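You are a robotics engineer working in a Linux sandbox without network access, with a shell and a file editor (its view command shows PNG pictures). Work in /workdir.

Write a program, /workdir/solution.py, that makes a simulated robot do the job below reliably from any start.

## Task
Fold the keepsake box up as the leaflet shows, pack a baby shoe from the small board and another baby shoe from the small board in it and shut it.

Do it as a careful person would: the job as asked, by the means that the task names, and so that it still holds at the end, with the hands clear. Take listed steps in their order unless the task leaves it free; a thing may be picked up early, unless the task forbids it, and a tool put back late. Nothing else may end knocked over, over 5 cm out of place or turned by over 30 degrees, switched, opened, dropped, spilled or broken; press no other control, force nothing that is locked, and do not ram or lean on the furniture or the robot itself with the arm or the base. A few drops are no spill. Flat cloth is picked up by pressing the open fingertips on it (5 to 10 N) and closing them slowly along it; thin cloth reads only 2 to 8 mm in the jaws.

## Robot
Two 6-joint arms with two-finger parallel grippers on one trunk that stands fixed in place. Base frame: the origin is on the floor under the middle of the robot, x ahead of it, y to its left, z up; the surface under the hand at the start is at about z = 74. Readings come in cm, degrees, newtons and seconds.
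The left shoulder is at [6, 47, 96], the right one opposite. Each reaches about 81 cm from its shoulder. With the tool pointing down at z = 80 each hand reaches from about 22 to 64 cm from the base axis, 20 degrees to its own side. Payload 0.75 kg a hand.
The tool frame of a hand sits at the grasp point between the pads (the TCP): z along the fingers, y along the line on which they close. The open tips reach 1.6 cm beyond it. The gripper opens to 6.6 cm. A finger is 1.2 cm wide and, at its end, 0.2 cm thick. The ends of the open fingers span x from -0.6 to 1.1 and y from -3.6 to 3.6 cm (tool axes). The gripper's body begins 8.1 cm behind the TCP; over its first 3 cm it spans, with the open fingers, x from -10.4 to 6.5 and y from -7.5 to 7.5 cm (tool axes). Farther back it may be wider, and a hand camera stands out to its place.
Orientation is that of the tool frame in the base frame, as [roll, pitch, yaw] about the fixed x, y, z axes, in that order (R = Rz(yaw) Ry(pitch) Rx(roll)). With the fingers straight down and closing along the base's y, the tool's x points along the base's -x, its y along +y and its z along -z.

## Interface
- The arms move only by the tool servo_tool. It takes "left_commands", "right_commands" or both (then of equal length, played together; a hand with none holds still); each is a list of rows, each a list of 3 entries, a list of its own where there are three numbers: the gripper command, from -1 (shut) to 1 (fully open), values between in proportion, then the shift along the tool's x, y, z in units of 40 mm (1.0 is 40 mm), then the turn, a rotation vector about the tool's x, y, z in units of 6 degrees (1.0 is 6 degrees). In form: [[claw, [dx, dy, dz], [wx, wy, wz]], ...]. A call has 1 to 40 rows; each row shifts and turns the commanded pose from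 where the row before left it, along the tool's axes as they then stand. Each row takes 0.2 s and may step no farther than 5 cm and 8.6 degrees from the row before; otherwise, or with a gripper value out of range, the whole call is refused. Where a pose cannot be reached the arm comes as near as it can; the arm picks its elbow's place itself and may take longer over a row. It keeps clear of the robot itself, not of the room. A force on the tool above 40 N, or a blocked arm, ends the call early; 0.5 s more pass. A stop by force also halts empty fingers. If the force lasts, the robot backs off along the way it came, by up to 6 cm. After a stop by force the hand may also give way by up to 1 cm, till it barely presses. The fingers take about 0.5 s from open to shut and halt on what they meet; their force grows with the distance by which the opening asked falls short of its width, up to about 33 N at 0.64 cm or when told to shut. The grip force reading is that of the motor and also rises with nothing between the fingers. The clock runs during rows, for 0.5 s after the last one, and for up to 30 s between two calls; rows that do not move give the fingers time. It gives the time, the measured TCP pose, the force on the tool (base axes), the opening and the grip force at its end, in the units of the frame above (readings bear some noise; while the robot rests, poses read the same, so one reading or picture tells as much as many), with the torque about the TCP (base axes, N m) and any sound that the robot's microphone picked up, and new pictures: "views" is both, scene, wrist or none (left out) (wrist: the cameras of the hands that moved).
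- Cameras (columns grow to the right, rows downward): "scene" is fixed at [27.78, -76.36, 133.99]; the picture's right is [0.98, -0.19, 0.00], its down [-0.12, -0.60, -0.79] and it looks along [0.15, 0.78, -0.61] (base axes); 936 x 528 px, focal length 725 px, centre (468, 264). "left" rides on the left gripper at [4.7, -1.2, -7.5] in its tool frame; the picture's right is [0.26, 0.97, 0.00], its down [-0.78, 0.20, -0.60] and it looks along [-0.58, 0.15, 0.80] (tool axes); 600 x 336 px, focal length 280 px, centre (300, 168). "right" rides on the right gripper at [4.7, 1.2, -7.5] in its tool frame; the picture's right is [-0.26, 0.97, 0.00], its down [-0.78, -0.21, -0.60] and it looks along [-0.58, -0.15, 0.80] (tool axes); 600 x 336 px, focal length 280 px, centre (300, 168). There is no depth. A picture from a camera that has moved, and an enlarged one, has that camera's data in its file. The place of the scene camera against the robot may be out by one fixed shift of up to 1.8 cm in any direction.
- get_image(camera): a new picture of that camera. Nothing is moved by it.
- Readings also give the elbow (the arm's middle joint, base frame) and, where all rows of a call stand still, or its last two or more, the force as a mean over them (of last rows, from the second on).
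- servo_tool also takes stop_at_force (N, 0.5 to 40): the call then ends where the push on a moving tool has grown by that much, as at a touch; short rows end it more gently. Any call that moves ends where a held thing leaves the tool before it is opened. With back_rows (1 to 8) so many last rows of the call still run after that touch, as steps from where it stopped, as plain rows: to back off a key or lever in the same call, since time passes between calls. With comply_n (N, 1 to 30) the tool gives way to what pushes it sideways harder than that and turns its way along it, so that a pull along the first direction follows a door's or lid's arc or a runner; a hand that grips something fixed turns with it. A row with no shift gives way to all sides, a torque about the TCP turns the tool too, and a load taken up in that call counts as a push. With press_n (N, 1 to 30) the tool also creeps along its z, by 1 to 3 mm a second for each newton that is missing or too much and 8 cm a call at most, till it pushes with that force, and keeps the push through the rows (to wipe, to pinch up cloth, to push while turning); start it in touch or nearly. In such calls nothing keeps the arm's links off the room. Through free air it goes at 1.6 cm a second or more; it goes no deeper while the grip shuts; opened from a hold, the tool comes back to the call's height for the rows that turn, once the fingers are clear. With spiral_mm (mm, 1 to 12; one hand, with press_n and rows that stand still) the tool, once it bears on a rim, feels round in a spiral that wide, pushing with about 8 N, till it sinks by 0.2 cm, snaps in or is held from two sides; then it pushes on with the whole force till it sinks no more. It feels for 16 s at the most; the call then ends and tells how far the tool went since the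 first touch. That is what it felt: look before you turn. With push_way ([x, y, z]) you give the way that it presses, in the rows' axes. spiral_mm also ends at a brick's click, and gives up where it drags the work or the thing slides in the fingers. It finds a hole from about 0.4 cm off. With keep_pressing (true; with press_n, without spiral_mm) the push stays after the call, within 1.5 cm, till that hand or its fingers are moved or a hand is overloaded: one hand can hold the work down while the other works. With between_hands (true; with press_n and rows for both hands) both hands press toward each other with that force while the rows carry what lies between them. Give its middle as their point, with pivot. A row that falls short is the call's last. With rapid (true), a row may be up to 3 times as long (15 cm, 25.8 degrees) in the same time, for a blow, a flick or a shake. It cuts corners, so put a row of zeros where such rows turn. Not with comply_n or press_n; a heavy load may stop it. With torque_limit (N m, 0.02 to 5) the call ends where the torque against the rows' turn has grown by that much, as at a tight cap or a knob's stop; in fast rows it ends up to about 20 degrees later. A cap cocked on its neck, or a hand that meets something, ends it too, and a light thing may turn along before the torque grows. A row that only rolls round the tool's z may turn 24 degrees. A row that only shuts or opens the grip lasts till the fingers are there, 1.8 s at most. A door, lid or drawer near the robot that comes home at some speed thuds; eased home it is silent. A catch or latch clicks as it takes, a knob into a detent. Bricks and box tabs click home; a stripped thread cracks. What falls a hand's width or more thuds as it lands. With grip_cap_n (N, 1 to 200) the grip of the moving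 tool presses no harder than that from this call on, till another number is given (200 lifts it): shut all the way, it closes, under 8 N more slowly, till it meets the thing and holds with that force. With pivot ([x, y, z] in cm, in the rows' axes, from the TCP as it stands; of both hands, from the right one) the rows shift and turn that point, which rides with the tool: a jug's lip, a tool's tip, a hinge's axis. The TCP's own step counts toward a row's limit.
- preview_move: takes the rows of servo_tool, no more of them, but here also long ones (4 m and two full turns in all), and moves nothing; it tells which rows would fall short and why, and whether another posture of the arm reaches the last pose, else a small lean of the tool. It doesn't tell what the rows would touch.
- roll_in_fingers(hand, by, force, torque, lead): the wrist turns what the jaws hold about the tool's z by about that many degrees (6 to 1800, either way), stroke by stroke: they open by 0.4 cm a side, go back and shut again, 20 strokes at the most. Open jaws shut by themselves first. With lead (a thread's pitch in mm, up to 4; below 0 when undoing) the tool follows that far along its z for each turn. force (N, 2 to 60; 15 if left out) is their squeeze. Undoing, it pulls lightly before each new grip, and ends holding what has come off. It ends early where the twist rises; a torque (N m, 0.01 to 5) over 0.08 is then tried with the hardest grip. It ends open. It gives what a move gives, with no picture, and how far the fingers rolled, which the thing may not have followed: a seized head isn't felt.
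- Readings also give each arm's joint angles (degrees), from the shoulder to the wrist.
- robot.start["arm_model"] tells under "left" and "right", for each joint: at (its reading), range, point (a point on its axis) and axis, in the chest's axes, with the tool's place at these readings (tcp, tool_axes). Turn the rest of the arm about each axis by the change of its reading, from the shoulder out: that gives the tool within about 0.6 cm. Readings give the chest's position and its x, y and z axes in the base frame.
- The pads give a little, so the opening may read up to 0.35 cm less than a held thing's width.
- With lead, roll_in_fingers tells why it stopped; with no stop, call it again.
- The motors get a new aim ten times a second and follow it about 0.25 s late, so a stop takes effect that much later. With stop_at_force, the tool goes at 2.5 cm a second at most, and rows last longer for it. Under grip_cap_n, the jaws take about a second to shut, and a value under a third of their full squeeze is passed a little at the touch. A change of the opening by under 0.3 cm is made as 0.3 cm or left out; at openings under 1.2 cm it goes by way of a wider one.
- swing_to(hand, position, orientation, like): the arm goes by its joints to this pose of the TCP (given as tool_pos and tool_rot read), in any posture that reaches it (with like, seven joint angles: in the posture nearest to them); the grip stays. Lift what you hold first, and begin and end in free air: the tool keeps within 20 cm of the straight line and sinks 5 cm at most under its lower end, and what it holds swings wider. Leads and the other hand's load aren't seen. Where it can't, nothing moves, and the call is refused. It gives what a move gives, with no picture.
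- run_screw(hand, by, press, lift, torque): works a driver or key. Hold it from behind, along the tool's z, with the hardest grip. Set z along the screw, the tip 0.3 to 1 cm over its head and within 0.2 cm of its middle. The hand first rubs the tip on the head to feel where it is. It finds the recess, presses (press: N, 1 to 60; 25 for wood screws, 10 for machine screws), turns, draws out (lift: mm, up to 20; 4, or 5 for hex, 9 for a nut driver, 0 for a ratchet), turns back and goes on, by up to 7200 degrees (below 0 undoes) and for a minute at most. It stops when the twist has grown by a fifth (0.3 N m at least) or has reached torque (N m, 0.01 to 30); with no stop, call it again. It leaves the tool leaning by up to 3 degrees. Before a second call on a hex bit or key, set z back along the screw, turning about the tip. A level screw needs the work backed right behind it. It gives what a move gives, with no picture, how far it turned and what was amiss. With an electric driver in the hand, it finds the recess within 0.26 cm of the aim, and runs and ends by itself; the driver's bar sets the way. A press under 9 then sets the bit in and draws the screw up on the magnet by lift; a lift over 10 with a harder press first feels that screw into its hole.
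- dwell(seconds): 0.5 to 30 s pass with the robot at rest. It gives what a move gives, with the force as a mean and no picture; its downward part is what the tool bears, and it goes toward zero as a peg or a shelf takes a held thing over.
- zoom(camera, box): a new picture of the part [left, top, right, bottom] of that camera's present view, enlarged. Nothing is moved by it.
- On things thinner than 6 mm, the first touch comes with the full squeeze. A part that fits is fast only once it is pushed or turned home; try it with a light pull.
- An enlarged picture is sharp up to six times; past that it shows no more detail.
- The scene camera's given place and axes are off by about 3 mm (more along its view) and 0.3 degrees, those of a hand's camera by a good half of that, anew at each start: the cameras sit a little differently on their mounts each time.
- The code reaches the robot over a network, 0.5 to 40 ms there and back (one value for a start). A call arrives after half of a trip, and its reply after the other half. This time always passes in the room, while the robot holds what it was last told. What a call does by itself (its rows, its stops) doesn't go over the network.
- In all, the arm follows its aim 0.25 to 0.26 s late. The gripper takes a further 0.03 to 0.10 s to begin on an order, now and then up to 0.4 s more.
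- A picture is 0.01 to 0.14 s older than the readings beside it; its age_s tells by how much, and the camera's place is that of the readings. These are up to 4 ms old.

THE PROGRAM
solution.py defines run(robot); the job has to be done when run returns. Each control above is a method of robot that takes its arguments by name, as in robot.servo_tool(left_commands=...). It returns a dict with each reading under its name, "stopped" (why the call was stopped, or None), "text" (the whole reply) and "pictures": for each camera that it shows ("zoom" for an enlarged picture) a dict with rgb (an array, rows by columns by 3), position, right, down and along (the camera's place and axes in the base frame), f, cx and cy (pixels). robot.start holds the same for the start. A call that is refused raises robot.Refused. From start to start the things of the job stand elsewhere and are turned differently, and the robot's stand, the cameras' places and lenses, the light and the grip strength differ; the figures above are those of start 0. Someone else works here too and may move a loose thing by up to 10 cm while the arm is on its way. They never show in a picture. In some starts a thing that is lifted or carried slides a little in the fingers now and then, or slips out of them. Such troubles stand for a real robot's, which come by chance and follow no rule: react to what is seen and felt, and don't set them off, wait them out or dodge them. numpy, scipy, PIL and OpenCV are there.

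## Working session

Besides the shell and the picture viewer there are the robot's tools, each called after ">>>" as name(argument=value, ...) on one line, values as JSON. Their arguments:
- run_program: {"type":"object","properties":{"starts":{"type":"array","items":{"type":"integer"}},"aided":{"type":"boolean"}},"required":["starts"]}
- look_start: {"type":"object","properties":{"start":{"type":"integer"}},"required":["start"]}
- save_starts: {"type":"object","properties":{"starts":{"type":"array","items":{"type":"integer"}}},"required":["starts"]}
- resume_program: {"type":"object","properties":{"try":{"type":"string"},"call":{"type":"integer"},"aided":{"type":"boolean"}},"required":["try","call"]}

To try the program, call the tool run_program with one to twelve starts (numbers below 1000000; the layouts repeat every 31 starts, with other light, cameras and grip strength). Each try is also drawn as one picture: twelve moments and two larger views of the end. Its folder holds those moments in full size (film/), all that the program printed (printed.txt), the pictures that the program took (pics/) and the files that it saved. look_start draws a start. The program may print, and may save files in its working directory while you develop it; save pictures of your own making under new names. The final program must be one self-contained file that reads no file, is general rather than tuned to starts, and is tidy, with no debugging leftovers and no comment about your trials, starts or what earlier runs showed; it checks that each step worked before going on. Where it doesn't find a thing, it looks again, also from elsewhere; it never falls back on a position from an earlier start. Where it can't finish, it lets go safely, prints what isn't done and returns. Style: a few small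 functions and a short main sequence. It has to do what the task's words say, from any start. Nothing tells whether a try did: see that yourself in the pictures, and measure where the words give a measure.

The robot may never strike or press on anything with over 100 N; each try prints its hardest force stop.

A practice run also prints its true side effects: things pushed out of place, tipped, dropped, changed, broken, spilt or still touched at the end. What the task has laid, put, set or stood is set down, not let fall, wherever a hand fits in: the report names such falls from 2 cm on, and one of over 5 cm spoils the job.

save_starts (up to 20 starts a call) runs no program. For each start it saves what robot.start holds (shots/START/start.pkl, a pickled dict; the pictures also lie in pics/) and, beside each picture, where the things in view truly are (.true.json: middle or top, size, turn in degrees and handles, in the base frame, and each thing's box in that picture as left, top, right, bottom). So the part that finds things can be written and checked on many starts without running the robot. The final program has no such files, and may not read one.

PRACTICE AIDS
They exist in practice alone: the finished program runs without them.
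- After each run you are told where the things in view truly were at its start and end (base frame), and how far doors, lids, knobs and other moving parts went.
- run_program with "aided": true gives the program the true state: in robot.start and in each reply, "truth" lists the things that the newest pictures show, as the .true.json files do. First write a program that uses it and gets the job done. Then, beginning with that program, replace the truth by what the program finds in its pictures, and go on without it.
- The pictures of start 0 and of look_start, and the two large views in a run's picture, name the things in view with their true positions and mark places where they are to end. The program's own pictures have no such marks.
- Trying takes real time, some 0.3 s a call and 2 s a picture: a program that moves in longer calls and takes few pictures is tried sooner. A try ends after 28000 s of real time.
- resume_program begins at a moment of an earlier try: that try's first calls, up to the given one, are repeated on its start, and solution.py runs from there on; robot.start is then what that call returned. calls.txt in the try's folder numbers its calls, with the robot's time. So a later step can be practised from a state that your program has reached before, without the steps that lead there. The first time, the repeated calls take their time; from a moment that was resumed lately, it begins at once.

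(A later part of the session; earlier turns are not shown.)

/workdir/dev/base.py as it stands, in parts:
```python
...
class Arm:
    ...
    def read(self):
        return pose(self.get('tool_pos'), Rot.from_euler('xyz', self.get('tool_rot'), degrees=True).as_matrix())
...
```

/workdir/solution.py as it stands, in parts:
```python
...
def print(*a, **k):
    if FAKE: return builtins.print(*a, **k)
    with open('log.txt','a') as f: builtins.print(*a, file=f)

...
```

```bash
cd /workdir; for d in runs/105_*; do echo == $d; cut -c1-260 $d/log.txt | head -90; done
```

```text
== runs/105_start137
#20 calibrated 886 0.97 [ 42.5 -11.1 -35.6] [ 0.2  0.1 -0.4 -1.8  1.1  0.8] [ 0.4  0.1 -0.2  0.4 -1.6 -1.7]
#24 look stand_back [135, 176] [ 42.5 -11.1 -35.6] moved [-0. -0. -0.] err [0.1 0.5 0.4]
#28 look approach [45, 175] [ 42.4 -11.2 -35.6] moved [-0.1 -0.1  0. ] err [-0.   0.4  0.4]
#32 drag [-1.  -0.5 -0. ] [ 0.7 -0.6  0. ] [ 6.1 -4.   7.4] [-8.1  2.4 23.2] [0. 0. 0.] [0. 0. 0.] [42.2, -11.5, -35.0]
#33 drag [0.3 0.4 0. ] [ 0.4 -0.3  0. ] [ 6.  -3.6  7.1] [-7.4  2.8 21.6] [-3.4 -1.6  0. ] [ 2.4 -1.9  0. ] [41.9, -11.2, -31.0]
#34 drag [-0.6 -0.1  0. ] [ 0.3 -0.1  0. ] [ 7.4 -4.3  5.7] [-8.   3.3 20.3] [-2.5 -0.2  0. ] [ 3.9 -3.1  0. ] [40.8, -10.6, -24.0]
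#35 drag [-0.3 -0.2  0. ] [0.4 0.3 0. ] [ 5.6 -2.5  7.5] [-12.   -0.3  22.9] [-4.5 -0.7  0. ] [ 5.1 -3.6  0. ] [40.0, -10.3, -19.0]
#36 drag [-0.1 -0.1  0. ] [0.1 0.7 0. ] [ 6.1 -1.8  8.3] [-12.   -3.5  24.3] [-5.4 -1.3  0. ] [ 6.5 -2.5  0. ] [39.8, -9.8, -15.0]
#37 drag [ 0.2 -0.1  0. ] [-0.2  0.5  0. ] [5.6 0.1 8.2] [-5.2 -3.9  8.7] [-5.8 -1.6  0. ] [ 7.  -0.2  0. ] [39.9, -9.7, -15.0]
#38 drag [ 0.3 -0.1  0. ] [-0.4  0.5  0. ] [3.8 2.1 7.7] [-3.4 -3.   6.3] [-5.2 -1.8  0. ] [6.4 1.7 0. ] [39.9, -9.6, -14.0]
#39 drag [ 0.3 -0.1  0. ] [-0.5  0.4  0. ] [0.1 3.1 5.2] [-0.2 -6.3  8.6] [-4.2 -1.9  0. ] [4.9 3.4 0. ] [39.9, -9.5, -14.0]
#40 drag [ 0.3 -0.   0. ] [-0.5  0.4  0. ] [0.5 2.1 4.2] [ 2.7 -5.  14.4] [-3.2 -2.2  0. ] [3.2 4.8 0. ] [39.9, -9.5, -14.0]
#41 drag [0.3 0.1 0. ] [-0.5  0.4  0. ] [-1.   0.1  0. ] [ 2.3 -6.5 19.3] [-2.1 -2.2  0. ] [1.4 6.3 0. ] [39.9, -9.5, -14.0]
#45 look stand_back [166, 205] [ 40.1  -9.2 -13.4] moved [  5.1  -0.2 -13.4] err [0.2 0.3 0.6]
#49 look approach [47, 207] [ 40.1  -9.1 -13.4] moved [-0.1  0.1  0. ] err [0.2 0.4 0.6]
#53 drag [-1.4 -0.8 -0. ] [-0.3 -0.3 -0. ] [ 5.9 -2.5  7.1] [ 2.9  1.5 11.6] [0. 0. 0.] [0. 0. 0.] [39.7, -9.5, -13.0]
#54 drag [ 0.  -0.1  0. ] [-0.1  0.  -0. ] [5.7 1.1 8.1] [ 2.1  0.7 11.3] [-5.  -2.8  0. ] [-0.9 -1.   0. ] [38.2, -9.6, -10.0]
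#58 look stand_back [171, 198] [38.4 -9.3 -9.7] moved [ 3.4 -0.3 -9.7] err [0.2 0.3 0.3]
#62 look approach [36, 197] [38.3 -9.2 -9.7] moved [-0.1  0.1  0. ] err [0.1 0.4 0.3]
#66 drag [-1.2 -0.5 -0. ] [-0. -0.  0.] [ 5.5 -3.2  6.7] [-0.6  0.8 19.6] [0. 0. 0.] [0. 0. 0.] [38.1, -9.6, -10.0]
#67 drag [-0.4 -0.2 -0. ] [-0.   0.1  0. ] [ 5.8 -0.1  8. ] [ 0.4 -2.3 17.9] [-4.1 -1.9  0. ] [-0.1 -0.1  0. ] [37.8, -9.5, -9.0]
#68 drag [-0.1 -0.1  0. ] [-0.   0.1  0. ] [7.7 0.2 9.7] [-1.8 -2.1 20.1] [-5.6 -2.5  0. ] [-0.2  0.2  0. ] [37.8, -9.5, -9.0]
#72 look stand_back [172, 196] [38.  -9.2 -8.7] moved [ 3.  -0.2 -8.7] err [0.2 0.3 0.3]
#76 look approach [45, 197] [38.  -9.1 -8.8] moved [-0.   0.1 -0. ] err [0.2 0.4 0.2]
#80 drag [-1.2 -0.5 -0. ] [-0.1 -0.   0. ] [ 5.4 -2.9  6.3] [-0.6  0.3 21.4] [0. 0. 0.] [0. 0. 0.] [37.8, -9.5, -9.0]
#81 drag [-0.5 -0.2  0. ] [-0.1  0.   0. ] [6.  0.2 7.7] [-1.1 -2.6 24.5] [-4.3 -1.7  0. ] [-0.2 -0.1  0. ] [37.7, -9.5, -9.0]
#82 drag [ 0.1 -0.1  0. ] [-0.1  0.  -0. ] [4.9 1.7 9.2] [-0.1 -2.3 23.4] [-6.1 -2.3  0. ] [-0.5  0.1  0. ] [37.6, -9.5, -9.0]
#86 look stand_back [173, 200] [37.8 -9.2 -8.2] moved [ 2.8 -0.2 -8.2] err [0.2 0.3 0.8]
#90 look approach [30, 198] [37.9 -9.2 -8.2] moved [0. 0. 0.] err [0.3 0.3 0.8]
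#94 drag [-1.2 -0.5 -0. ] [-0.1 -0.   0. ] [ 5.5 -2.6  6.4] [ 1.1 -0.7 20.3] [0. 0. 0.] [0. 0. 0.] [37.6, -9.5, -8.0]
#95 drag [-0.7 -0.3 -0. ] [-0.1  0.1 -0. ] [ 6.9  0.7 10.1] [ 1.6 -2.3 19.5] [-4.1 -1.7  0. ] [-0.2 -0.1  0. ] [37.3, -9.5, -8.0]
#96 drag [-0.1 -0.1 -0. ] [-0.1  0.1 -0. ] [ 6.   2.1 10.1] [ 2.  -1.6 19.6] [-6.5 -2.8  0. ] [-0.5  0.1  0. ] [37.3, -9.5, -8.0]
#100 look stand_back [169, 200] [37.5 -9.2 -7.3] moved [ 2.5 -0.2 -7.3] err [0.2 0.3 0.7]
#104 look approach [44, 196] [37.5 -9.1 -7.3] moved [-0.   0.1 -0. ] err [0.2 0.4 0.7]
#108 drag [-1.5 -0.7 -0. ] [-0.1  0.  -0. ] [ 6.  -1.7  6.5] [ 0.7 -0.7 19.9] [0. 0. 0.] [0. 0. 0.] [37.1, -9.4, -7.0]
#109 drag [-0.8 -0.4  0. ] [-0.1  0.  -0. ] [ 6.1  1.2 10.9] [ 0.9 -0.4 20.4] [-5.1 -2.3  0. ] [-0.2  0.1  0. ] [37.1, -9.4, -7.0]
#110 drag [0.2 0.1 0. ] [-0.1  0.  -0. ] [ 7.   3.2 12.3] [ 1.2 -0.9 20.2] [-7.9 -3.8  0. ] [-0.4  0.2  0. ] [37.0, -9.4, -7.0]
#114 look stand_back [168, 200] [37.1 -9.2 -6.4] moved [ 2.1 -0.2 -6.4] err [0.2 0.3 0.6]
#118 look approach [41, 203] [37.1 -9.2 -6.4] moved [-0.  0.  0.] err [0.2 0.3 0.6]
#122 drag [-1.3 -0.7  0. ] [-0.1  0.1  0. ] [ 5.5 -2.7  7.3] [-4.2 -4.4 22.6] [0. 0. 0.] [0. 0. 0.] [36.8, -9.5, -6.0]
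#123 drag [-0.4 -0.5  0. ] [-0.1  0.1  0. ] [ 6.5  2.  10.4] [-4.4 -4.4 22.4] [-4.5 -2.4  0. ] [-0.3  0.3  0. ] [36.7, -9.4, -6.0]
#124 drag [ 0.4 -0.1  0. ] [-0.1  0.1  0. ] [4.7 4.5 8.2] [-3.7 -5.2 23.5] [-5.9 -4.2  0. ] [-0.5  0.5  0. ] [36.7, -9.4, -6.0]
#125 drag [0.9 0.3 0. ] [-0.1  0.1  0. ] [0.7 3.4 3.9] [-2.7 -4.  24. ] [-4.4 -4.4  0. ] [-0.8  0.8  0. ] [36.7, -9.4, -6.0]
#126 drag [0.9 0.4 0. ] [-0.1  0.1  0. ] [-1.9  2.8  4.4] [-0.8 -4.3 22.5] [-1.2 -3.2  0. ] [-1.   1.1  0. ] [36.7, -9.4, -6.0]
#127 drag [ 0.6  0.2 -0. ] [-0.1  0.1  0. ] [-3.5  1.5  3.8] [-2.2 -4.  27.1] [ 2.1 -1.9  0. ] [-1.3  1.3  0. ] [36.7, -9.4, -6.0]
#131 look stand_back [171, 209] [37.  -9.1 -5.4] moved [ 2.  -0.1 -5.4] err [0.2 0.3 0.6]
#131 TROUBLE the box does not slide into place t: 190.5
left_tool_pos: [30.79, 14.13, 96.77]
left_tool_rot: [-179.3, 2.5, 90.0]
left_ft_force: [1.4, -3.1, 0.1]
left_mean force: [1.85, -2.75, 0.1]
left_wrist_torque: [0.0, -0.05, 0.02]
left_grip_width: 6.6
left_grasp_force: 0.2
left_joint angles: [52.0, 11.0, 0.0, 93.6, 2.1, 73.8, -38.6]
left_elbow: [13.1, 37.9, 124.29]
right_tool_pos: [30.42, -40.3, 96.36]
right_tool_rot: [179.0, -0.4, -92.6]
right_ft_force: [2.1, 0.4, 0.5]
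right_mean force: [2.36, 0.99, 0.21]
right_wrist_torque: [0.0, -0.03, 0.0]
right_grip_width: 6.56
right_grasp_force: 0.0
right_joint angles: [15.4, -15.9, 0.0, 125.8, -0.1, 71.3, -72.0]
right_elbow: [3.61, -47.7, 126.5]
chest position: [-0.0, -0.01, 96.02]
chest axes: [[1.0, 0.0, 0.0], [0.0, 1.0, 0.0], [0.0, 0.0, 1.0]]
#135 look stand_back [169, 208] [37.  -9.2 -5.4] moved [-0. -0. -0.] err [0.2 0.2 0.6]
#139 look approach [42, 207] [37.  -9.1 -5.4] moved [-0.   0.1  0. ] err [0.2 0.3 0.6]
#143 drag [-1.3 -0.6 -0. ] [-0.2  0.1 -0. ] [ 6.3 -2.7  7.3] [ 0.5 -1.4 22.2] [0. 0. 0.] [0. 0. 0.] [36.6, -9.4, -6.0]
#144 drag [-0.6 -0.5 -0. ] [-0.2  0.1 -0. ] [ 5.3  2.5 10.4] [ 1.  -2.  22.1] [-4.5 -2.   0. ] [-0.6  0.2  0. ] [36.6, -9.4, -5.0]
#145 drag [ 0.2 -0.   0. ] [-0.2  0.1 -0. ] [ 5.6  2.6 11.3] [ 1.1 -1.  22.8] [-6.7 -3.7  0. ] [-1.1  0.4  0. ] [36.6, -9.4, -5.0]
#149 look stand_back [174, 207] [36.8 -9.1 -4.8] moved [ 1.8 -0.1 -4.8] err [0.2 0.3 0.2]
#153 look approach [40, 208] [36.8 -9.1 -4.7] moved [0. 0. 0.] err [0.2 0.3 0.3]
#157 drag [-1.  -0.6 -0. ] [-0.2  0.1 -0. ] [ 5.7 -3.2  6.5] [ 0.4 -0.6 22.8] [0. 0. 0.] [0. 0. 0.] [36.4, -9.4, -5.0]
#158 drag [-0.5 -0.5  0. ] [-0.2  0.1 -0. ] [ 6.6 -0.1  8.7] [ 1.  -0.5 21.4] [-3.6 -2.1  0. ] [-0.7  0.3  0. ] [36.4, -9.4, -5.0]
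#159 drag [ 0.8  0.3 -0. ] [-0.2  0.1  0. ] [3.9 1.8 4.9] [ 1.6 -1.1 20.5] [-5.3 -3.7  0. ] [-1.3  0.6  0. ] [36.3, -9.4, -5.0]
#160 drag [ 1.1  0.4 -0. ] [-0.2  0.1  0. ] [-1.4  2.4  4.1] [ 2.4 -2.5 22.9] [-2.5 -2.8  0. ] [-1.9  0.9  0. ] [36.3, -9.4, -5.0]
#161 drag [ 0.7  0.3 -0. ] [-0.2  0.1  0. ] [-3.3  1.7  3.4] [ 2.9 -3.4 23.6] [ 1.3 -1.2  0. ] [-2.4  1.3  0. ] [36.3, -9.4, -5.0]
#162 drag [-0.7 -0.6 -0. ] [-0.2  0.1  0. ] [0.8 0.  0.4] [ 4.3 -2.1 22.9] [ 3.9 -0.2  0. ] [-3.   1.6  0. ] [36.3, -9.4, -5.0]
#166 look stand_back [173, 207] [36.6 -9.1 -4.3] moved [ 1.6 -0.1 -4.3] err [0.3 0.3 0.7]
#170 look approach [41, 208] [36.5 -9.1 -4.2] moved [-0.   0.   0.1] err [0.2 0.3 0.8]
#174 drag [-1.3 -0.4 -0. ] [-0.1  0.1 -0. ] [ 5.5 -4.4  7.1] [ 1.9 -1.5 21.3] [0. 0. 0.] [0. 0. 0.] [36.3, -9.5, -5.0]
#175 drag [-1.1 -0.4  0. ] [-0.1  0.1 -0. ] [ 7.7  0.2 11.8] [ 1.5 -0.7 20.5] [-4.5 -1.3  0. ] [-0.5  0.2  0. ] [36.3, -9.5, -5.0]
#176 drag [-0.8 -0.3 -0. ] [-0.1  0.1 -0. ] [ 8.6  3.5 16.5] [ 3.1 -1.8 21. ] [-8.2 -2.7  0. ] [-0.9  0.5  0. ] [36.3, -9.5, -5.0]
#177 drag [-0.4 -0.   0. ] [-0.1  0.1 -0. ] [10.2  5.5 18.9] [ 2.7 -2.2 21. ] [-11.   -3.7   0. ] [-1.4  0.8  0. ] [36.3, -9.5, -5.0]
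#178 drag [-0.2 -0.   0. ] [-0.1  0.1 -0. ] [ 9.4  4.5 19.2] [ 3.1 -3.4 20.5] [-12.   -3.8   0. ] [-1.9  1.   0. ] [36.3, -9.5, -5.0]
#182 look stand_back [172, 204] [36.1 -9.4 -3.3] moved [ 1.1 -0.4 -3.3] err [0.2 0.3 0.7]
#182 ARRIVED
== runs/105_start138
#20 calibrated 1093 0.97 [ 38.3  -8.5 -13.8] [-0.8 -0.1  0.   0.9  1.8 -3.3] [ 1.1  0.3 -0.5 -2.2 -0.2  0.2]
#24 look stand_back [197, 199] [ 38.3  -8.6 -13.9] moved [ 0.  -0.1 -0. ] err [-0.1 -0.1  0.1]
#28 look approach [45, 199] [ 38.3  -8.5 -13.8] moved [-0.   0.1  0. ] err [-0.1 -0.   0.2]
#32 drag [-1.2 -0.9 -0. ] [ 0.6 -0.5  0. ] [ 5.9 -2.9  7.6] [-6.1 -0.5 21. ] [0. 0. 0.] [0. 0. 0.] [38.3, -8.5, -14.0]
#33 drag [ 0.  -0.2 -0. ] [ 0.7 -0.4  0. ] [4.5 1.  7.4] [-8.7  1.7 19.5] [-4.3 -3.1  0. ] [ 2.3 -1.7  0. ] [38.0, -8.6, -11.0]
#34 drag [ 0.6  0.1 -0. ] [ 0.2 -0.2  0. ] [4.1 1.6 5.3] [-6.2  2.7 10.8] [-4.3 -3.8  0. ] [ 4.7 -3.2  0. ] [38.0, -8.8, -10.0]
#35 drag [ 0.9  0.3 -0. ] [-0.1  0.  -0. ] [-1.8  1.2  3.2] [-3.   3.   5.3] [-2.1 -3.4  0. ] [ 5.3 -3.8  0. ] [38.0, -9.0, -9.0]
#36 drag [0.4 0.  0. ] [-0.2  0.1  0. ] [-1.6  0.9  2.7] [-1.2  2.1  6.8] [ 1.  -2.3  0. ] [ 4.9 -3.7  0. ] [38.1, -9.0, -9.0]
#37 drag [ 0.3  0.  -0. ] [-0.2  0.1  0. ] [-2.3  0.2  2.9] [ 1.4  2.7 12.3] [ 2.2 -2.1  0. ] [ 4.1 -3.5  0. ] [38.1, -9.0, -9.0]
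#41 look stand_back [184, 200] [38.1 -9.1 -8.6] moved [ 3.1 -0.1 -8.6] err [-0.  -0.1  0.4]
#45 look approach [49, 201] [38.  -9.  -8.6] moved [-0.1  0.1  0. ] err [-0.1 -0.   0.4]
#49 drag [-1.1 -0.6 -0. ] [-0.1 -0.1 -0. ] [ 6.9 -1.9  7.9] [ 0.2  0.6 18.5] [0. 0. 0.] [0. 0. 0.] [38.0, -9.0, -9.0]
#50 drag [-0.4 -0.3 -0. ] [-0.1 -0.   0. ] [5.5 1.  9.6] [ 1.1  1.2 14.3] [-3.9 -2.1  0. ] [-0.2 -0.4  0. ] [37.6, -9.0, -8.0]
#51 drag [ 0.2 -0.1 -0. ] [-0.1 -0.  -0. ] [ 5.6  2.9 10.3] [ 2.5  1.1 10.5] [-5.5 -3.2  0. ] [-0.6 -0.5  0. ] [37.6, -9.0, -8.0]
#55 look stand_back [202, 201] [37.5 -9.2 -7.2] moved [ 2.5 -0.2 -7.2] err [ 0.  -0.1  0.8]
#59 look approach [47, 204] [37.5 -9.1 -7.1] moved [-0.   0.1  0. ] err [-0.   0.   0.9]
#63 drag [-1.3 -0.7 -0. ] [-0. -0. -0.] [ 6.2 -1.4  6.9] [ 3.   0.  14.2] [0. 0. 0.] [0. 0. 0.] [37.2, -9.0, -7.0]
#64 drag [-0.3 -0.4 -0. ] [-0. -0. -0.] [5.6 1.5 8.4] [ 2.9 -0.9 14.4] [-4.6 -2.6  0. ] [-0.  -0.1  0. ] [37.2, -9.0, -7.0]
#65 drag [ 0.5  0.1 -0. ] [-0. -0. -0.] [3.4 2.6 8. ] [ 2.3  0.  14.7] [-5.6 -3.9  0. ] [-0.1 -0.2  0. ] [37.2, -9.0, -7.0]
#66 drag [ 0.8  0.3 -0. ] [ 0. -0. -0.] [-0.1  5.   5.9] [ 2.9 -0.8 14.7] [-4.  -3.6  0. ] [-0.1 -0.2  0. ] [37.2, -9.0, -7.0]
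#67 drag [ 0.8  0.3 -0. ] [-0. -0. -0.] [-0.5  2.9  5.7] [ 3.4  1.  13.6] [-1.2 -2.7  0. ] [-0.1 -0.3  0. ] [37.2, -9.0, -7.0]
#68 drag [ 0.7  0.2 -0. ] [-0. -0. -0.] [-2.3  1.2  2.2] [ 1.5  1.9 14.9] [ 1.6 -1.8  0. ] [-0.1 -0.3  0. ] [37.2, -9.0, -7.0]
#72 look stand_back [197, 204] [37.2 -9.2 -6.3] moved [ 2.2 -0.2 -6.3] err [-0.  -0.1  0.7]
#76 look approach [44, 199] [37.2 -9.1 -6.3] moved [0.  0.1 0. ] err [-0.  -0.   0.7]
#80 drag [-1.4 -0.7 -0. ] [-0.   0.1 -0. ] [ 5.9 -1.5  8.2] [ 1.3 -2.  18.8] [0. 0. 0.] [0. 0. 0.] [37.0, -9.1, -7.0]
#81 drag [-0.7 -0.5 -0. ] [-0.   0.1  0. ] [ 6.9  1.3 10.4] [ 0.4 -1.7 20.7] [-4.9 -2.3  0. ] [-0.1  0.2  0. ] [37.0, -9.1, -7.0]
#82 drag [ 0.1  0.  -0. ] [-0.   0.1  0. ] [ 7.1  2.2 12.2] [ 1.4 -3.  19.1] [-7.3 -4.   0. ] [-0.2  0.4  0. ] [37.0, -9.1, -7.0]
#86 look stand_back [195, 198] [37.  -9.2 -5.9] moved [ 2.  -0.2 -5.9] err [-0.  -0.2  0.1]
#90 look approach [45, 199] [37.  -9.1 -5.9] moved [0.  0.1 0. ] err [-0.  -0.1  0.1]
#94 drag [-1.3 -0.7 -0. ] [-0.  0. -0.] [ 5.7 -2.1  7.5] [ 1.5 -1.1 19.2] [0. 0. 0.] [0. 0. 0.] [36.9, -9.1, -6.0]
#95 drag [-0.6 -0.6 -0. ] [-0.  0. -0.] [ 7.9  1.8 11.1] [ 0.8 -1.7 20.2] [-4.4 -2.4  0. ] [-0.1  0.1  0. ] [36.9, -9.1, -6.0]
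#96 drag [ 0.5  0.1 -0. ] [-0.  0. -0.] [2.9 4.4 9.2] [ 0.3 -0.7 21.1] [-6.7 -4.5  0. ] [-0.1  0.2  0. ] [36.8, -9.1, -6.0]
#97 drag [ 1.   0.3 -0. ] [-0.  0. -0.] [-0.4  3.7  6.4] [ 1.6 -1.9 19.7] [-5.  -4.2  0. ] [-0.2  0.4  0. ] [36.8, -9.1, -6.0]
#98 drag [ 1.   0.3 -0. ] [-0.  0. -0.] [-2.8  3.8  4.5] [ 1.3 -1.9 20.4] [-1.6 -3.1  0. ] [-0.2  0.5  0. ] [36.8, -9.1, -6.0]
#99 drag [ 0.6  0.3 -0. ] [-0.  0. -0.] [-2.6 -0.1  3.1] [ 1.4 -3.1 21.3] [ 1.8 -2.1  0. ] [-0.3  0.6  0. ] [36.8, -9.1, -6.0]
#103 look stand_back [183, 202] [36.8 -9.2 -5.4] moved [ 1.8 -0.2 -5.4] err [-0.  -0.1  0.6]
#107 look approach [47, 204] [36.8 -9.2 -5.3] moved [0.  0.  0.1] err [ 0.  -0.1  0.7]
#111 drag [-1.  -0.6 -0. ] [-0.   0.1 -0. ] [ 6.1 -2.4  6.5] [ 2.4 -2.9 23.2] [0. 0. 0.] [0. 0. 0.] [36.8, -9.2, -6.0]
#112 drag [-0.5 -0.5 -0. ] [-0.   0.1  0. ] [6.9 1.4 9.1] [ 0.  -1.5 19.1] [-3.7 -2.2  0. ] [-0.1  0.5  0. ] [36.8, -9.2, -6.0]
#113 drag [ 0.5  0.  -0. ] [-0.   0.1 -0. ] [4.4 3.1 7.9] [-1.2 -3.8 20.4] [-5.5 -4.1  0. ] [-0.2  1.   0. ] [36.7, -9.2, -6.0]
#114 drag [ 0.9  0.4 -0. ] [-0.   0.1 -0. ] [1.3 0.9 3.3] [ 0.3 -3.  16.2] [-3.7 -4.   0. ] [-0.3  1.5  0. ] [36.7, -9.2, -6.0]
#115 drag [ 0.7  0.3 -0. ] [-0.   0.1 -0. ] [0.4 0.1 1.3] [-2.9 -4.  16.6] [-0.4 -2.7  0. ] [-0.4  2.   0. ] [36.7, -9.2, -6.0]
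#116 drag [ 0.4  0.2 -0. ] [-0.   0.1 -0. ] [-1.7 -0.4  3. ] [-1.8 -4.8 17.2] [ 2.1 -1.6  0. ] [-0.4  2.5  0. ] [36.7, -9.2, -6.0]
#120 look stand_back [196, 210] [36.8 -9.3 -5. ] moved [ 1.8 -0.3 -5. ] err [-0.  -0.2  1. ]
#124 look approach [44, 208] [36.8 -9.2 -4.9] moved [-0.   0.1  0.1] err [-0.  -0.1  1.1]
#128 drag [-1.2 -0.5 -0. ] [-0.1  0.2 -0. ] [ 5.3 -3.2  7.8] [ 1.9 -2.3 18.5] [0. 0. 0.] [0. 0. 0.] [36.7, -9.2, -5.0]
#129 drag [-0.9 -0.5 -0. ] [-0.1  0.2 -0. ] [ 7.5  1.1 12.1] [ 1.3 -3.3 19. ] [-4.3 -1.7  0. ] [-0.3  0.6  0. ] [36.7, -9.2, -5.0]
#130 drag [-0.1 -0.1 -0. ] [-0.1  0.2 -0. ] [ 6.6  3.5 12.9] [ 1.4 -2.8 18.6] [-7.4 -3.4  0. ] [-0.7  1.2  0. ] [36.7, -9.2, -5.0]
#134 look stand_back [204, 202] [36.7 -9.4 -4.8] moved [ 1.7 -0.4 -4.8] err [-0.  -0.2  0.2]
#134 TROUBLE the box does not slide into place t: 191.3
left_tool_pos: [31.17, 14.13, 96.56]
left_tool_rot: [178.3, 1.5, 92.6]
left_ft_force: [2.2, -2.3, 0.2]
left_mean force: [1.64, -2.37, 0.17]
left_wrist_torque: [-0.03, -0.01, 0.03]
left_grip_width: 6.6
left_grasp_force: 0.1
left_joint angles: [52.8, 11.2, 0.0, 93.8, -0.7, 72.8, -34.4]
left_elbow: [12.99, 37.69, 124.3]
right_tool_pos: [30.39, -39.37, 96.43]
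right_tool_rot: [179.1, 2.2, -91.9]
right_ft_force: [1.8, 0.0, -1.1]
right_mean force: [1.53, 0.99, 0.11]
right_wrist_torque: [-0.02, -0.05, -0.02]
right_grip_width: 6.6
right_grasp_force: 0.2
right_joint angles: [15.6, -16.2, 0.0, 125.8, 2.4, 70.6, -73.4]
right_elbow: [3.51, -47.71, 126.48]
chest position: [0.0, 0.0, 95.98]
chest axes: [[1.0, 0.0, 0.0], [0.0, 1.0, 0.0], [0.0, 0.0, 1.0]]
#138 look stand_back [189, 206] [36.6 -9.4 -4.8] moved [-0. -0. -0.] err [-0.1 -0.2  0.2]
#142 look approach [46, 201] [36.7 -9.3 -4.8] moved [0.  0.1 0. ] err [-0.  -0.1  0.2]
#146 drag [-1.1 -0.5 -0. ] [ 0.   0.2 -0. ] [ 5.8 -2.9  8.2] [ 2.1 -2.3 19.6] [0. 0. 0.] [0. 0. 0.] [36.6, -9.2, -5.0]
#147 drag [-0.8 -0.5 -0. ] [ 0.   0.2 -0. ] [ 6.5  1.3 10.4] [-0.2 -4.4 18.8] [-3.8 -1.8  0. ] [0.  0.7 0. ] [36.5, -9.2, -5.0]
#148 drag [ 0.1 -0.1 -0. ] [ 0.   0.2 -0. ] [ 6.9  1.9 11.6] [-2.8 -3.6 17.5] [-6.5 -3.6  0. ] [0.1 1.4 0. ] [36.5, -9.2, -5.0]
#152 look stand_back [196, 208] [36.6 -9.3 -4.4] moved [ 1.6 -0.3 -4.4] err [-0.  -0.1  0.6]
#156 look approach [45, 203] [36.6 -9.2 -4.4] moved [0.  0.1 0. ] err [-0.   0.   0.6]
#160 drag [-0.9 -0.6 -0. ] [-0.1  0.2 -0. ] [ 5.1 -3.   7.3] [-2.7 -3.4 17.9] [0. 0. 0.] [0. 0. 0.] [36.5, -9.2, -5.0]
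#161 drag [-0.4 -0.5 -0. ] [-0.1  0.2 -0. ] [6.4 0.1 8. ] [-2.7 -4.8 17.7] [-3.2 -1.9  0. ] [-0.4  0.6  0. ] [36.5, -9.2, -5.0]
#162 drag [ 0.1 -0.2 -0. ] [-0.1  0.2 -0. ] [4.  2.4 8.6] [-2.3 -3.  16.6] [-4.7 -3.6  0. ] [-0.8  1.2  0. ] [36.5, -9.2, -5.0]
#166 look stand_back [197, 206] [36.5 -9.3 -4.1] moved [ 1.5 -0.3 -4.1] err [-0.  -0.1  0.9]
#170 look approach [46, 205] [36.5 -9.3 -4.1] moved [0.  0.1 0. ] err [-0.  -0.1  0.9]
#174 drag [-1.  -0.6 -0. ] [-0.1  0.2  0. ] [ 5.4 -3.2  7.1] [ 1.4 -1.5 20.2] [0. 0. 0.] [0. 0. 0.] [36.4, -9.2, -5.0]
#175 drag [-0.6 -0.5 -0. ] [-0.1  0.2 -0. ] [5.5 1.1 9.2] [ 0.6 -5.1 20. ] [-3.6 -2.   0. ] [-0.3  0.8  0. ] [36.4, -9.2, -5.0]
#176 drag [ 0.2 -0.1 -0. ] [-0.1  0.2 -0. ] [4.4 2.5 7.5] [ 0.4 -4.2 20. ] [-5.5 -3.8  0. ] [-0.6  1.7  0. ] [36.4, -9.2, -5.0]
#180 look stand_back [193, 206] [36.4 -9.3 -3.9] moved [ 1.4 -0.3 -3.9] err [ 0.  -0.1  0.1]
#184 look approach [45, 205] [36.4 -9.2 -3.8] moved [0.  0.1 0.1] err [ 0.  -0.   0.2]
#188 drag [-1.  -0.4 -0. ] [-0.1  0.2 -0. ] [ 5.4 -3.2  7.3] [ 2.  -1.1 15.4] [0. 0. 0.] [0. 0. 0.] [36.3, -9.2, -4.0]
#189 drag [-0.7 -0.4 -0. ] [-0.1  0.2 -0. ] [ 6.6  1.  10.3] [ 3.9 -2.1 16.3] [-3.7 -1.5  0. ] [-0.4  0.7  0. ] [36.3, -9.2, -4.0]
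#190 drag [-0.2 -0.2 -0. ] [-0.1  0.2 -0. ] [ 6.1  3.8 12.3] [ 4.3 -2.2 16. ] [-6.1 -3.1  0. ] [-0.7  1.4  0. ] [36.3, -9.2, -4.0]
== runs/105_start154
#20 calibrated 925 1.0 [ 33.9  -1.4 -37.8] [ 0.5  0.2 -0.5  0.2 -0.3  2.2] [-1.6 -0.2 -0.1  3.3  1.8  0.5]
#24 look stand_back [118, 187] [ 33.9  -1.5 -37.8] moved [-0.1 -0.1 -0.1] err [-0.3 -0.3 -0.8]
#28 look approach [26, 188] [ 33.8  -1.4 -37.8] moved [-0.   0.1  0. ] err [-0.4 -0.2 -0.8]
#32 drag [-1.  -0.8  0. ] [ 0.5 -0.7 -0. ] [ 4.1  1.1 17. ] [-3.1  4.1  8. ] [0. 0. 0.] [0. 0. 0.] [34.3, -1.5, -35.0]
#33 drag [-1.3 -1.1  0. ] [ 0.6 -0.7  0. ] [ 4.8  6.9 17.1] [-6.2  2.7 17. ] [-3.4 -2.7  0. ] [ 1.7 -2.5  0. ] [34.6, -2.6, -30.0]
#34 drag [-0.2 -0.2  0. ] [ 0.2 -0.1  0. ] [ 6.8  7.2 14.9] [-6.9  0.6 20.3] [-8.1 -6.6  0. ] [ 3.9 -5.   0. ] [34.6, -4.7, -21.0]
#35 drag [0.3 0.2 0. ] [0.2 0.1 0. ] [ 5.2  7.6 16.9] [-6.4  0.2 16.6] [-9.  -7.2  0. ] [ 4.6 -5.3  0. ] [34.4, -6.4, -13.0]
#36 drag [0.2 0.1 0. ] [ 0.1 -0.1  0. ] [ 5.8  7.6 15.3] [-8.   0.1 18.7] [-7.9 -6.3  0. ] [ 5.1 -5.   0. ] [34.7, -7.7, -6.0]
#40 look stand_back [182, 208] [34.4 -8.1 -5.9] moved [-0.6  0.9 -5.9] err [-0.2 -0.2 -0.9]
#44 look approach [35, 211] [34.4 -8.  -6. ] moved [ 0.1  0.1 -0.1] err [-0.2 -0.1 -1. ]
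#48 drag [-0.7 -0.6  0. ] [ 1.7 -0.6  0. ] [-4.1 10.  22.6] [-15.1  -3.4  29.4] [0. 0. 0.] [0. 0. 0.] [35.0, -8.1, -4.0]
#49 drag [-0.7 -0.3 -0. ] [-0.2  0.2 -0. ] [ 0.9  6.3 17.3] [-3.4 -0.8  4.2] [-2.3 -2.3  0. ] [ 6.1 -2.1  0. ] [35.5, -8.5, -2.0]
#50 drag [-0.7 -0.2  0. ] [-0.4  0.3 -0. ] [ 2.9  7.4 20.6] [-1.5 -0.9  1.5] [-4.7 -3.2  0. ] [ 5.3 -1.4  0. ] [35.5, -8.6, -2.0]
#51 drag [-0.7 -0.2  0. ] [-0.3  0.3 -0. ] [ 6.6  6.7 20.3] [ 2.8 -1.4  7.5] [-7.1 -3.9  0. ] [ 4.  -0.5  0. ] [35.5, -8.6, -2.0]
#52 drag [-0.6 -0.2  0. ] [-0.3  0.3 -0. ] [ 9.8  8.3 23.7] [ 2.6 -1.7  9.8] [-9.4 -4.6  0. ] [2.9 0.5 0. ] [35.5, -8.6, -1.0]
#53 drag [-0.6 -0.1  0. ] [-0.2  0.3 -0. ] [ 9.8  8.  21.7] [ 2.5 -3.7 13.1] [-11.6  -5.3   0. ] [1.7 1.4 0. ] [35.4, -8.7, -1.0]
#57 look stand_back [201, 214] [34.6 -9.4 -0.8] moved [-0.4 -0.4 -0.8] err [-0.2 -0.3 -0.8]
#57 ARRIVED
```

```bash
cd /workdir && cp tmp/final_104.py solution.py && md5sum solution.py tmp/final_104.py && wc -l solution.py && python3 -c "import ast;ast.parse(open('solution.py').read());print('ok')" && grep -n "open(\|truth\|pickle\|imwrite\|\.save(" solution.py | head
```

```text
46462fe633fa3d289346497cf9b5dd11  solution.py
46462fe633fa3d289346497cf9b5dd11  tmp/final_104.py
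1485 solution.py
ok
```

```bash
cd /workdir && grep -n "^def \|^class " solution.py | head -150 && sed -n 1,40p solution.py && ls; ls -d */ | head -30
```

```text
24:class Failure(Exception):
30:def unit(v):
34:def rot(v):
39:def rotvec(R):
43:def pose(p, R=np.eye(3)):
49:def about(point, v):
55:def apply(T, p):
59:def frame(z, x):
66:def leaning(toward, degrees, camera):
71:def tool(p, R, offset=0):
76:def blend(A, B, s):
81:def gap(A, B):
88:class Chain:
133:class Arm:
234:class Rig:
281:def mirrored(half):
285:def blank_panels():
308:def rim(outline):
325:def placed(x, y, yaw):
329:def crease(name):
336:def hinge(name, angle):
341:class Box:
367:class View:
465:def sample(image, pixels):
469:def nudge(v):
473:def climb(score, start, steps, rounds):
487:def cover(box, views):
493:def search(box, views, starts):
501:def sweep(box, views, name):
512:def fit(box, views, names=(), slack=(.15, .25), sure=(3, 3, 6), reaches=(10, 6, 4, 3)):
541:def descend(misses, x, noise, count):
551:def balance(arm, views):
560:def calibrate(box, views):
594:def hand_views(rig):
600:def spot_box(view):
612:def survey(rig):
624:def find_box(rig):
642:def park(arm, box, aside=0):
649:def look(rig, box, *names):
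666:def confirm(rig, box):
677:def between(stages):
682:def hover(arm, G, width, height=8):
687:def approach(rig, box, arm, target, width, height=8):
695:def withdraw(arm, height=8):
702:def let_go(rig):
712:def part_hands(rig):
722:def stand_back(rig, box, *names):
736:def press(arm, G, force):
743:def touching(arm, p):
749:def hold(rig, box, arm, spot, lean=None, force=13):
758:def at_front(box, p, lean, offset=0):
764:def hold_wall(rig, box, lean, force):
770:def drag(rig, box, place):
791:def carry(rig, box, place):
812:def move_box(rig, box, place, slack=1):
822:def insist(rig, box, action, done, what, tries=8):
852:def springback(angle):
857:def curled(angle):
864:class Fingertip:
897:def meet_edge(arm, tip, moves):
916:def leave_edge(arm, tip, peak, tilt, roll, aside):
925:def raise_panel(box, arm, name, lean, along, stages):
953:def fold_wall(rig, box, side):
975:def turn_ear(box, arm, side, end, peak):
997:def fold_ear(rig, box, side, end):
1020:def roll_over(arm, box):
1047:def pinch(arm, box, G):
1055:def pinch_home(rig, box):
1075:def straddle(rig, box):
1084:def fold_front(rig, box):
1131:def fold_lid_edge(rig, box, name):
1155:def fold_box(rig, box):
1180:def nearest_shoe(view, outline):
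1195:def shoes_in(view, box, filled):
1209:def shoe_grip(arm, middle, axis):
1217:def overlook(rig, G, height):
1224:def find_shoe(rig, box, filled, shoes):
1240:def off_walls(box, middle, axis, margin):
1250:def take_shoe(arm, G, aside):
1266:def put_shoe(rig, box, middle, axis, slot):
1302:def lies_in(view, box, slot, others):
1309:def pack_shoes(rig, box):
1331:def swung(box, angle):
1337:def lift_lid(rig, box):
1358:def push_lid_over(rig, box, lower):
1395:def tuck_flap(box, left, right, extra):
1415:def flap_is_in(rig, box):
1425:def press_lid(rig, box):
1436:def shut_lid(rig, box):
1475:def run(robot):
"""Fold the keepsake box, pack two baby shoes into it and shut it.

A model of the box (its place and the angle of each crease) is fitted to the hand cameras' pictures before and after
every step. The flat blank also serves to calibrate the arms. One hand holds the box while the other folds; a step
that has not worked is repeated. Lengths are in cm, angles in degrees and forces in N.
"""
from contextlib import suppress
from functools import lru_cache

import cv2
import numpy as np
from scipy.ndimage import map_coordinates
from scipy.spatial.transform import Rotation

X, Y, UP = np.eye(3)
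TABLE = 74.0
OPEN = 6.6
TIP = np.array([0.3, 0, 1.6])                    # middle of the shut fingertips, tool frame
LAG = np.array([.25, .48, .41, .14, .1, .25])    # degrees by which friction holds each joint back
GIVE = np.array([.7, .2, .28, .7, .42, 2.])      # degrees by which each joint yields per N m
JOINTS = [0, 1, 3, 4, 5, 6]


class Failure(Exception):
    """A step of the job could not be completed."""


# ---------------------------------------------------------------- geometry

def unit(v):
    return np.asarray(v, float) / np.linalg.norm(v)


def rot(v):
    """Rotation matrix of a rotation vector in degrees."""
    return cv2.Rodrigues(np.radians(np.asarray(v, float)))[0]


def rotvec(R):
    return Rotation.from_matrix(R).as_rotvec(degrees=True)
dev
pics
runs
shots
solution.py
src
start0
tmp
dev/
pics/
runs/
shots/
src/
start0/
tmp/
```

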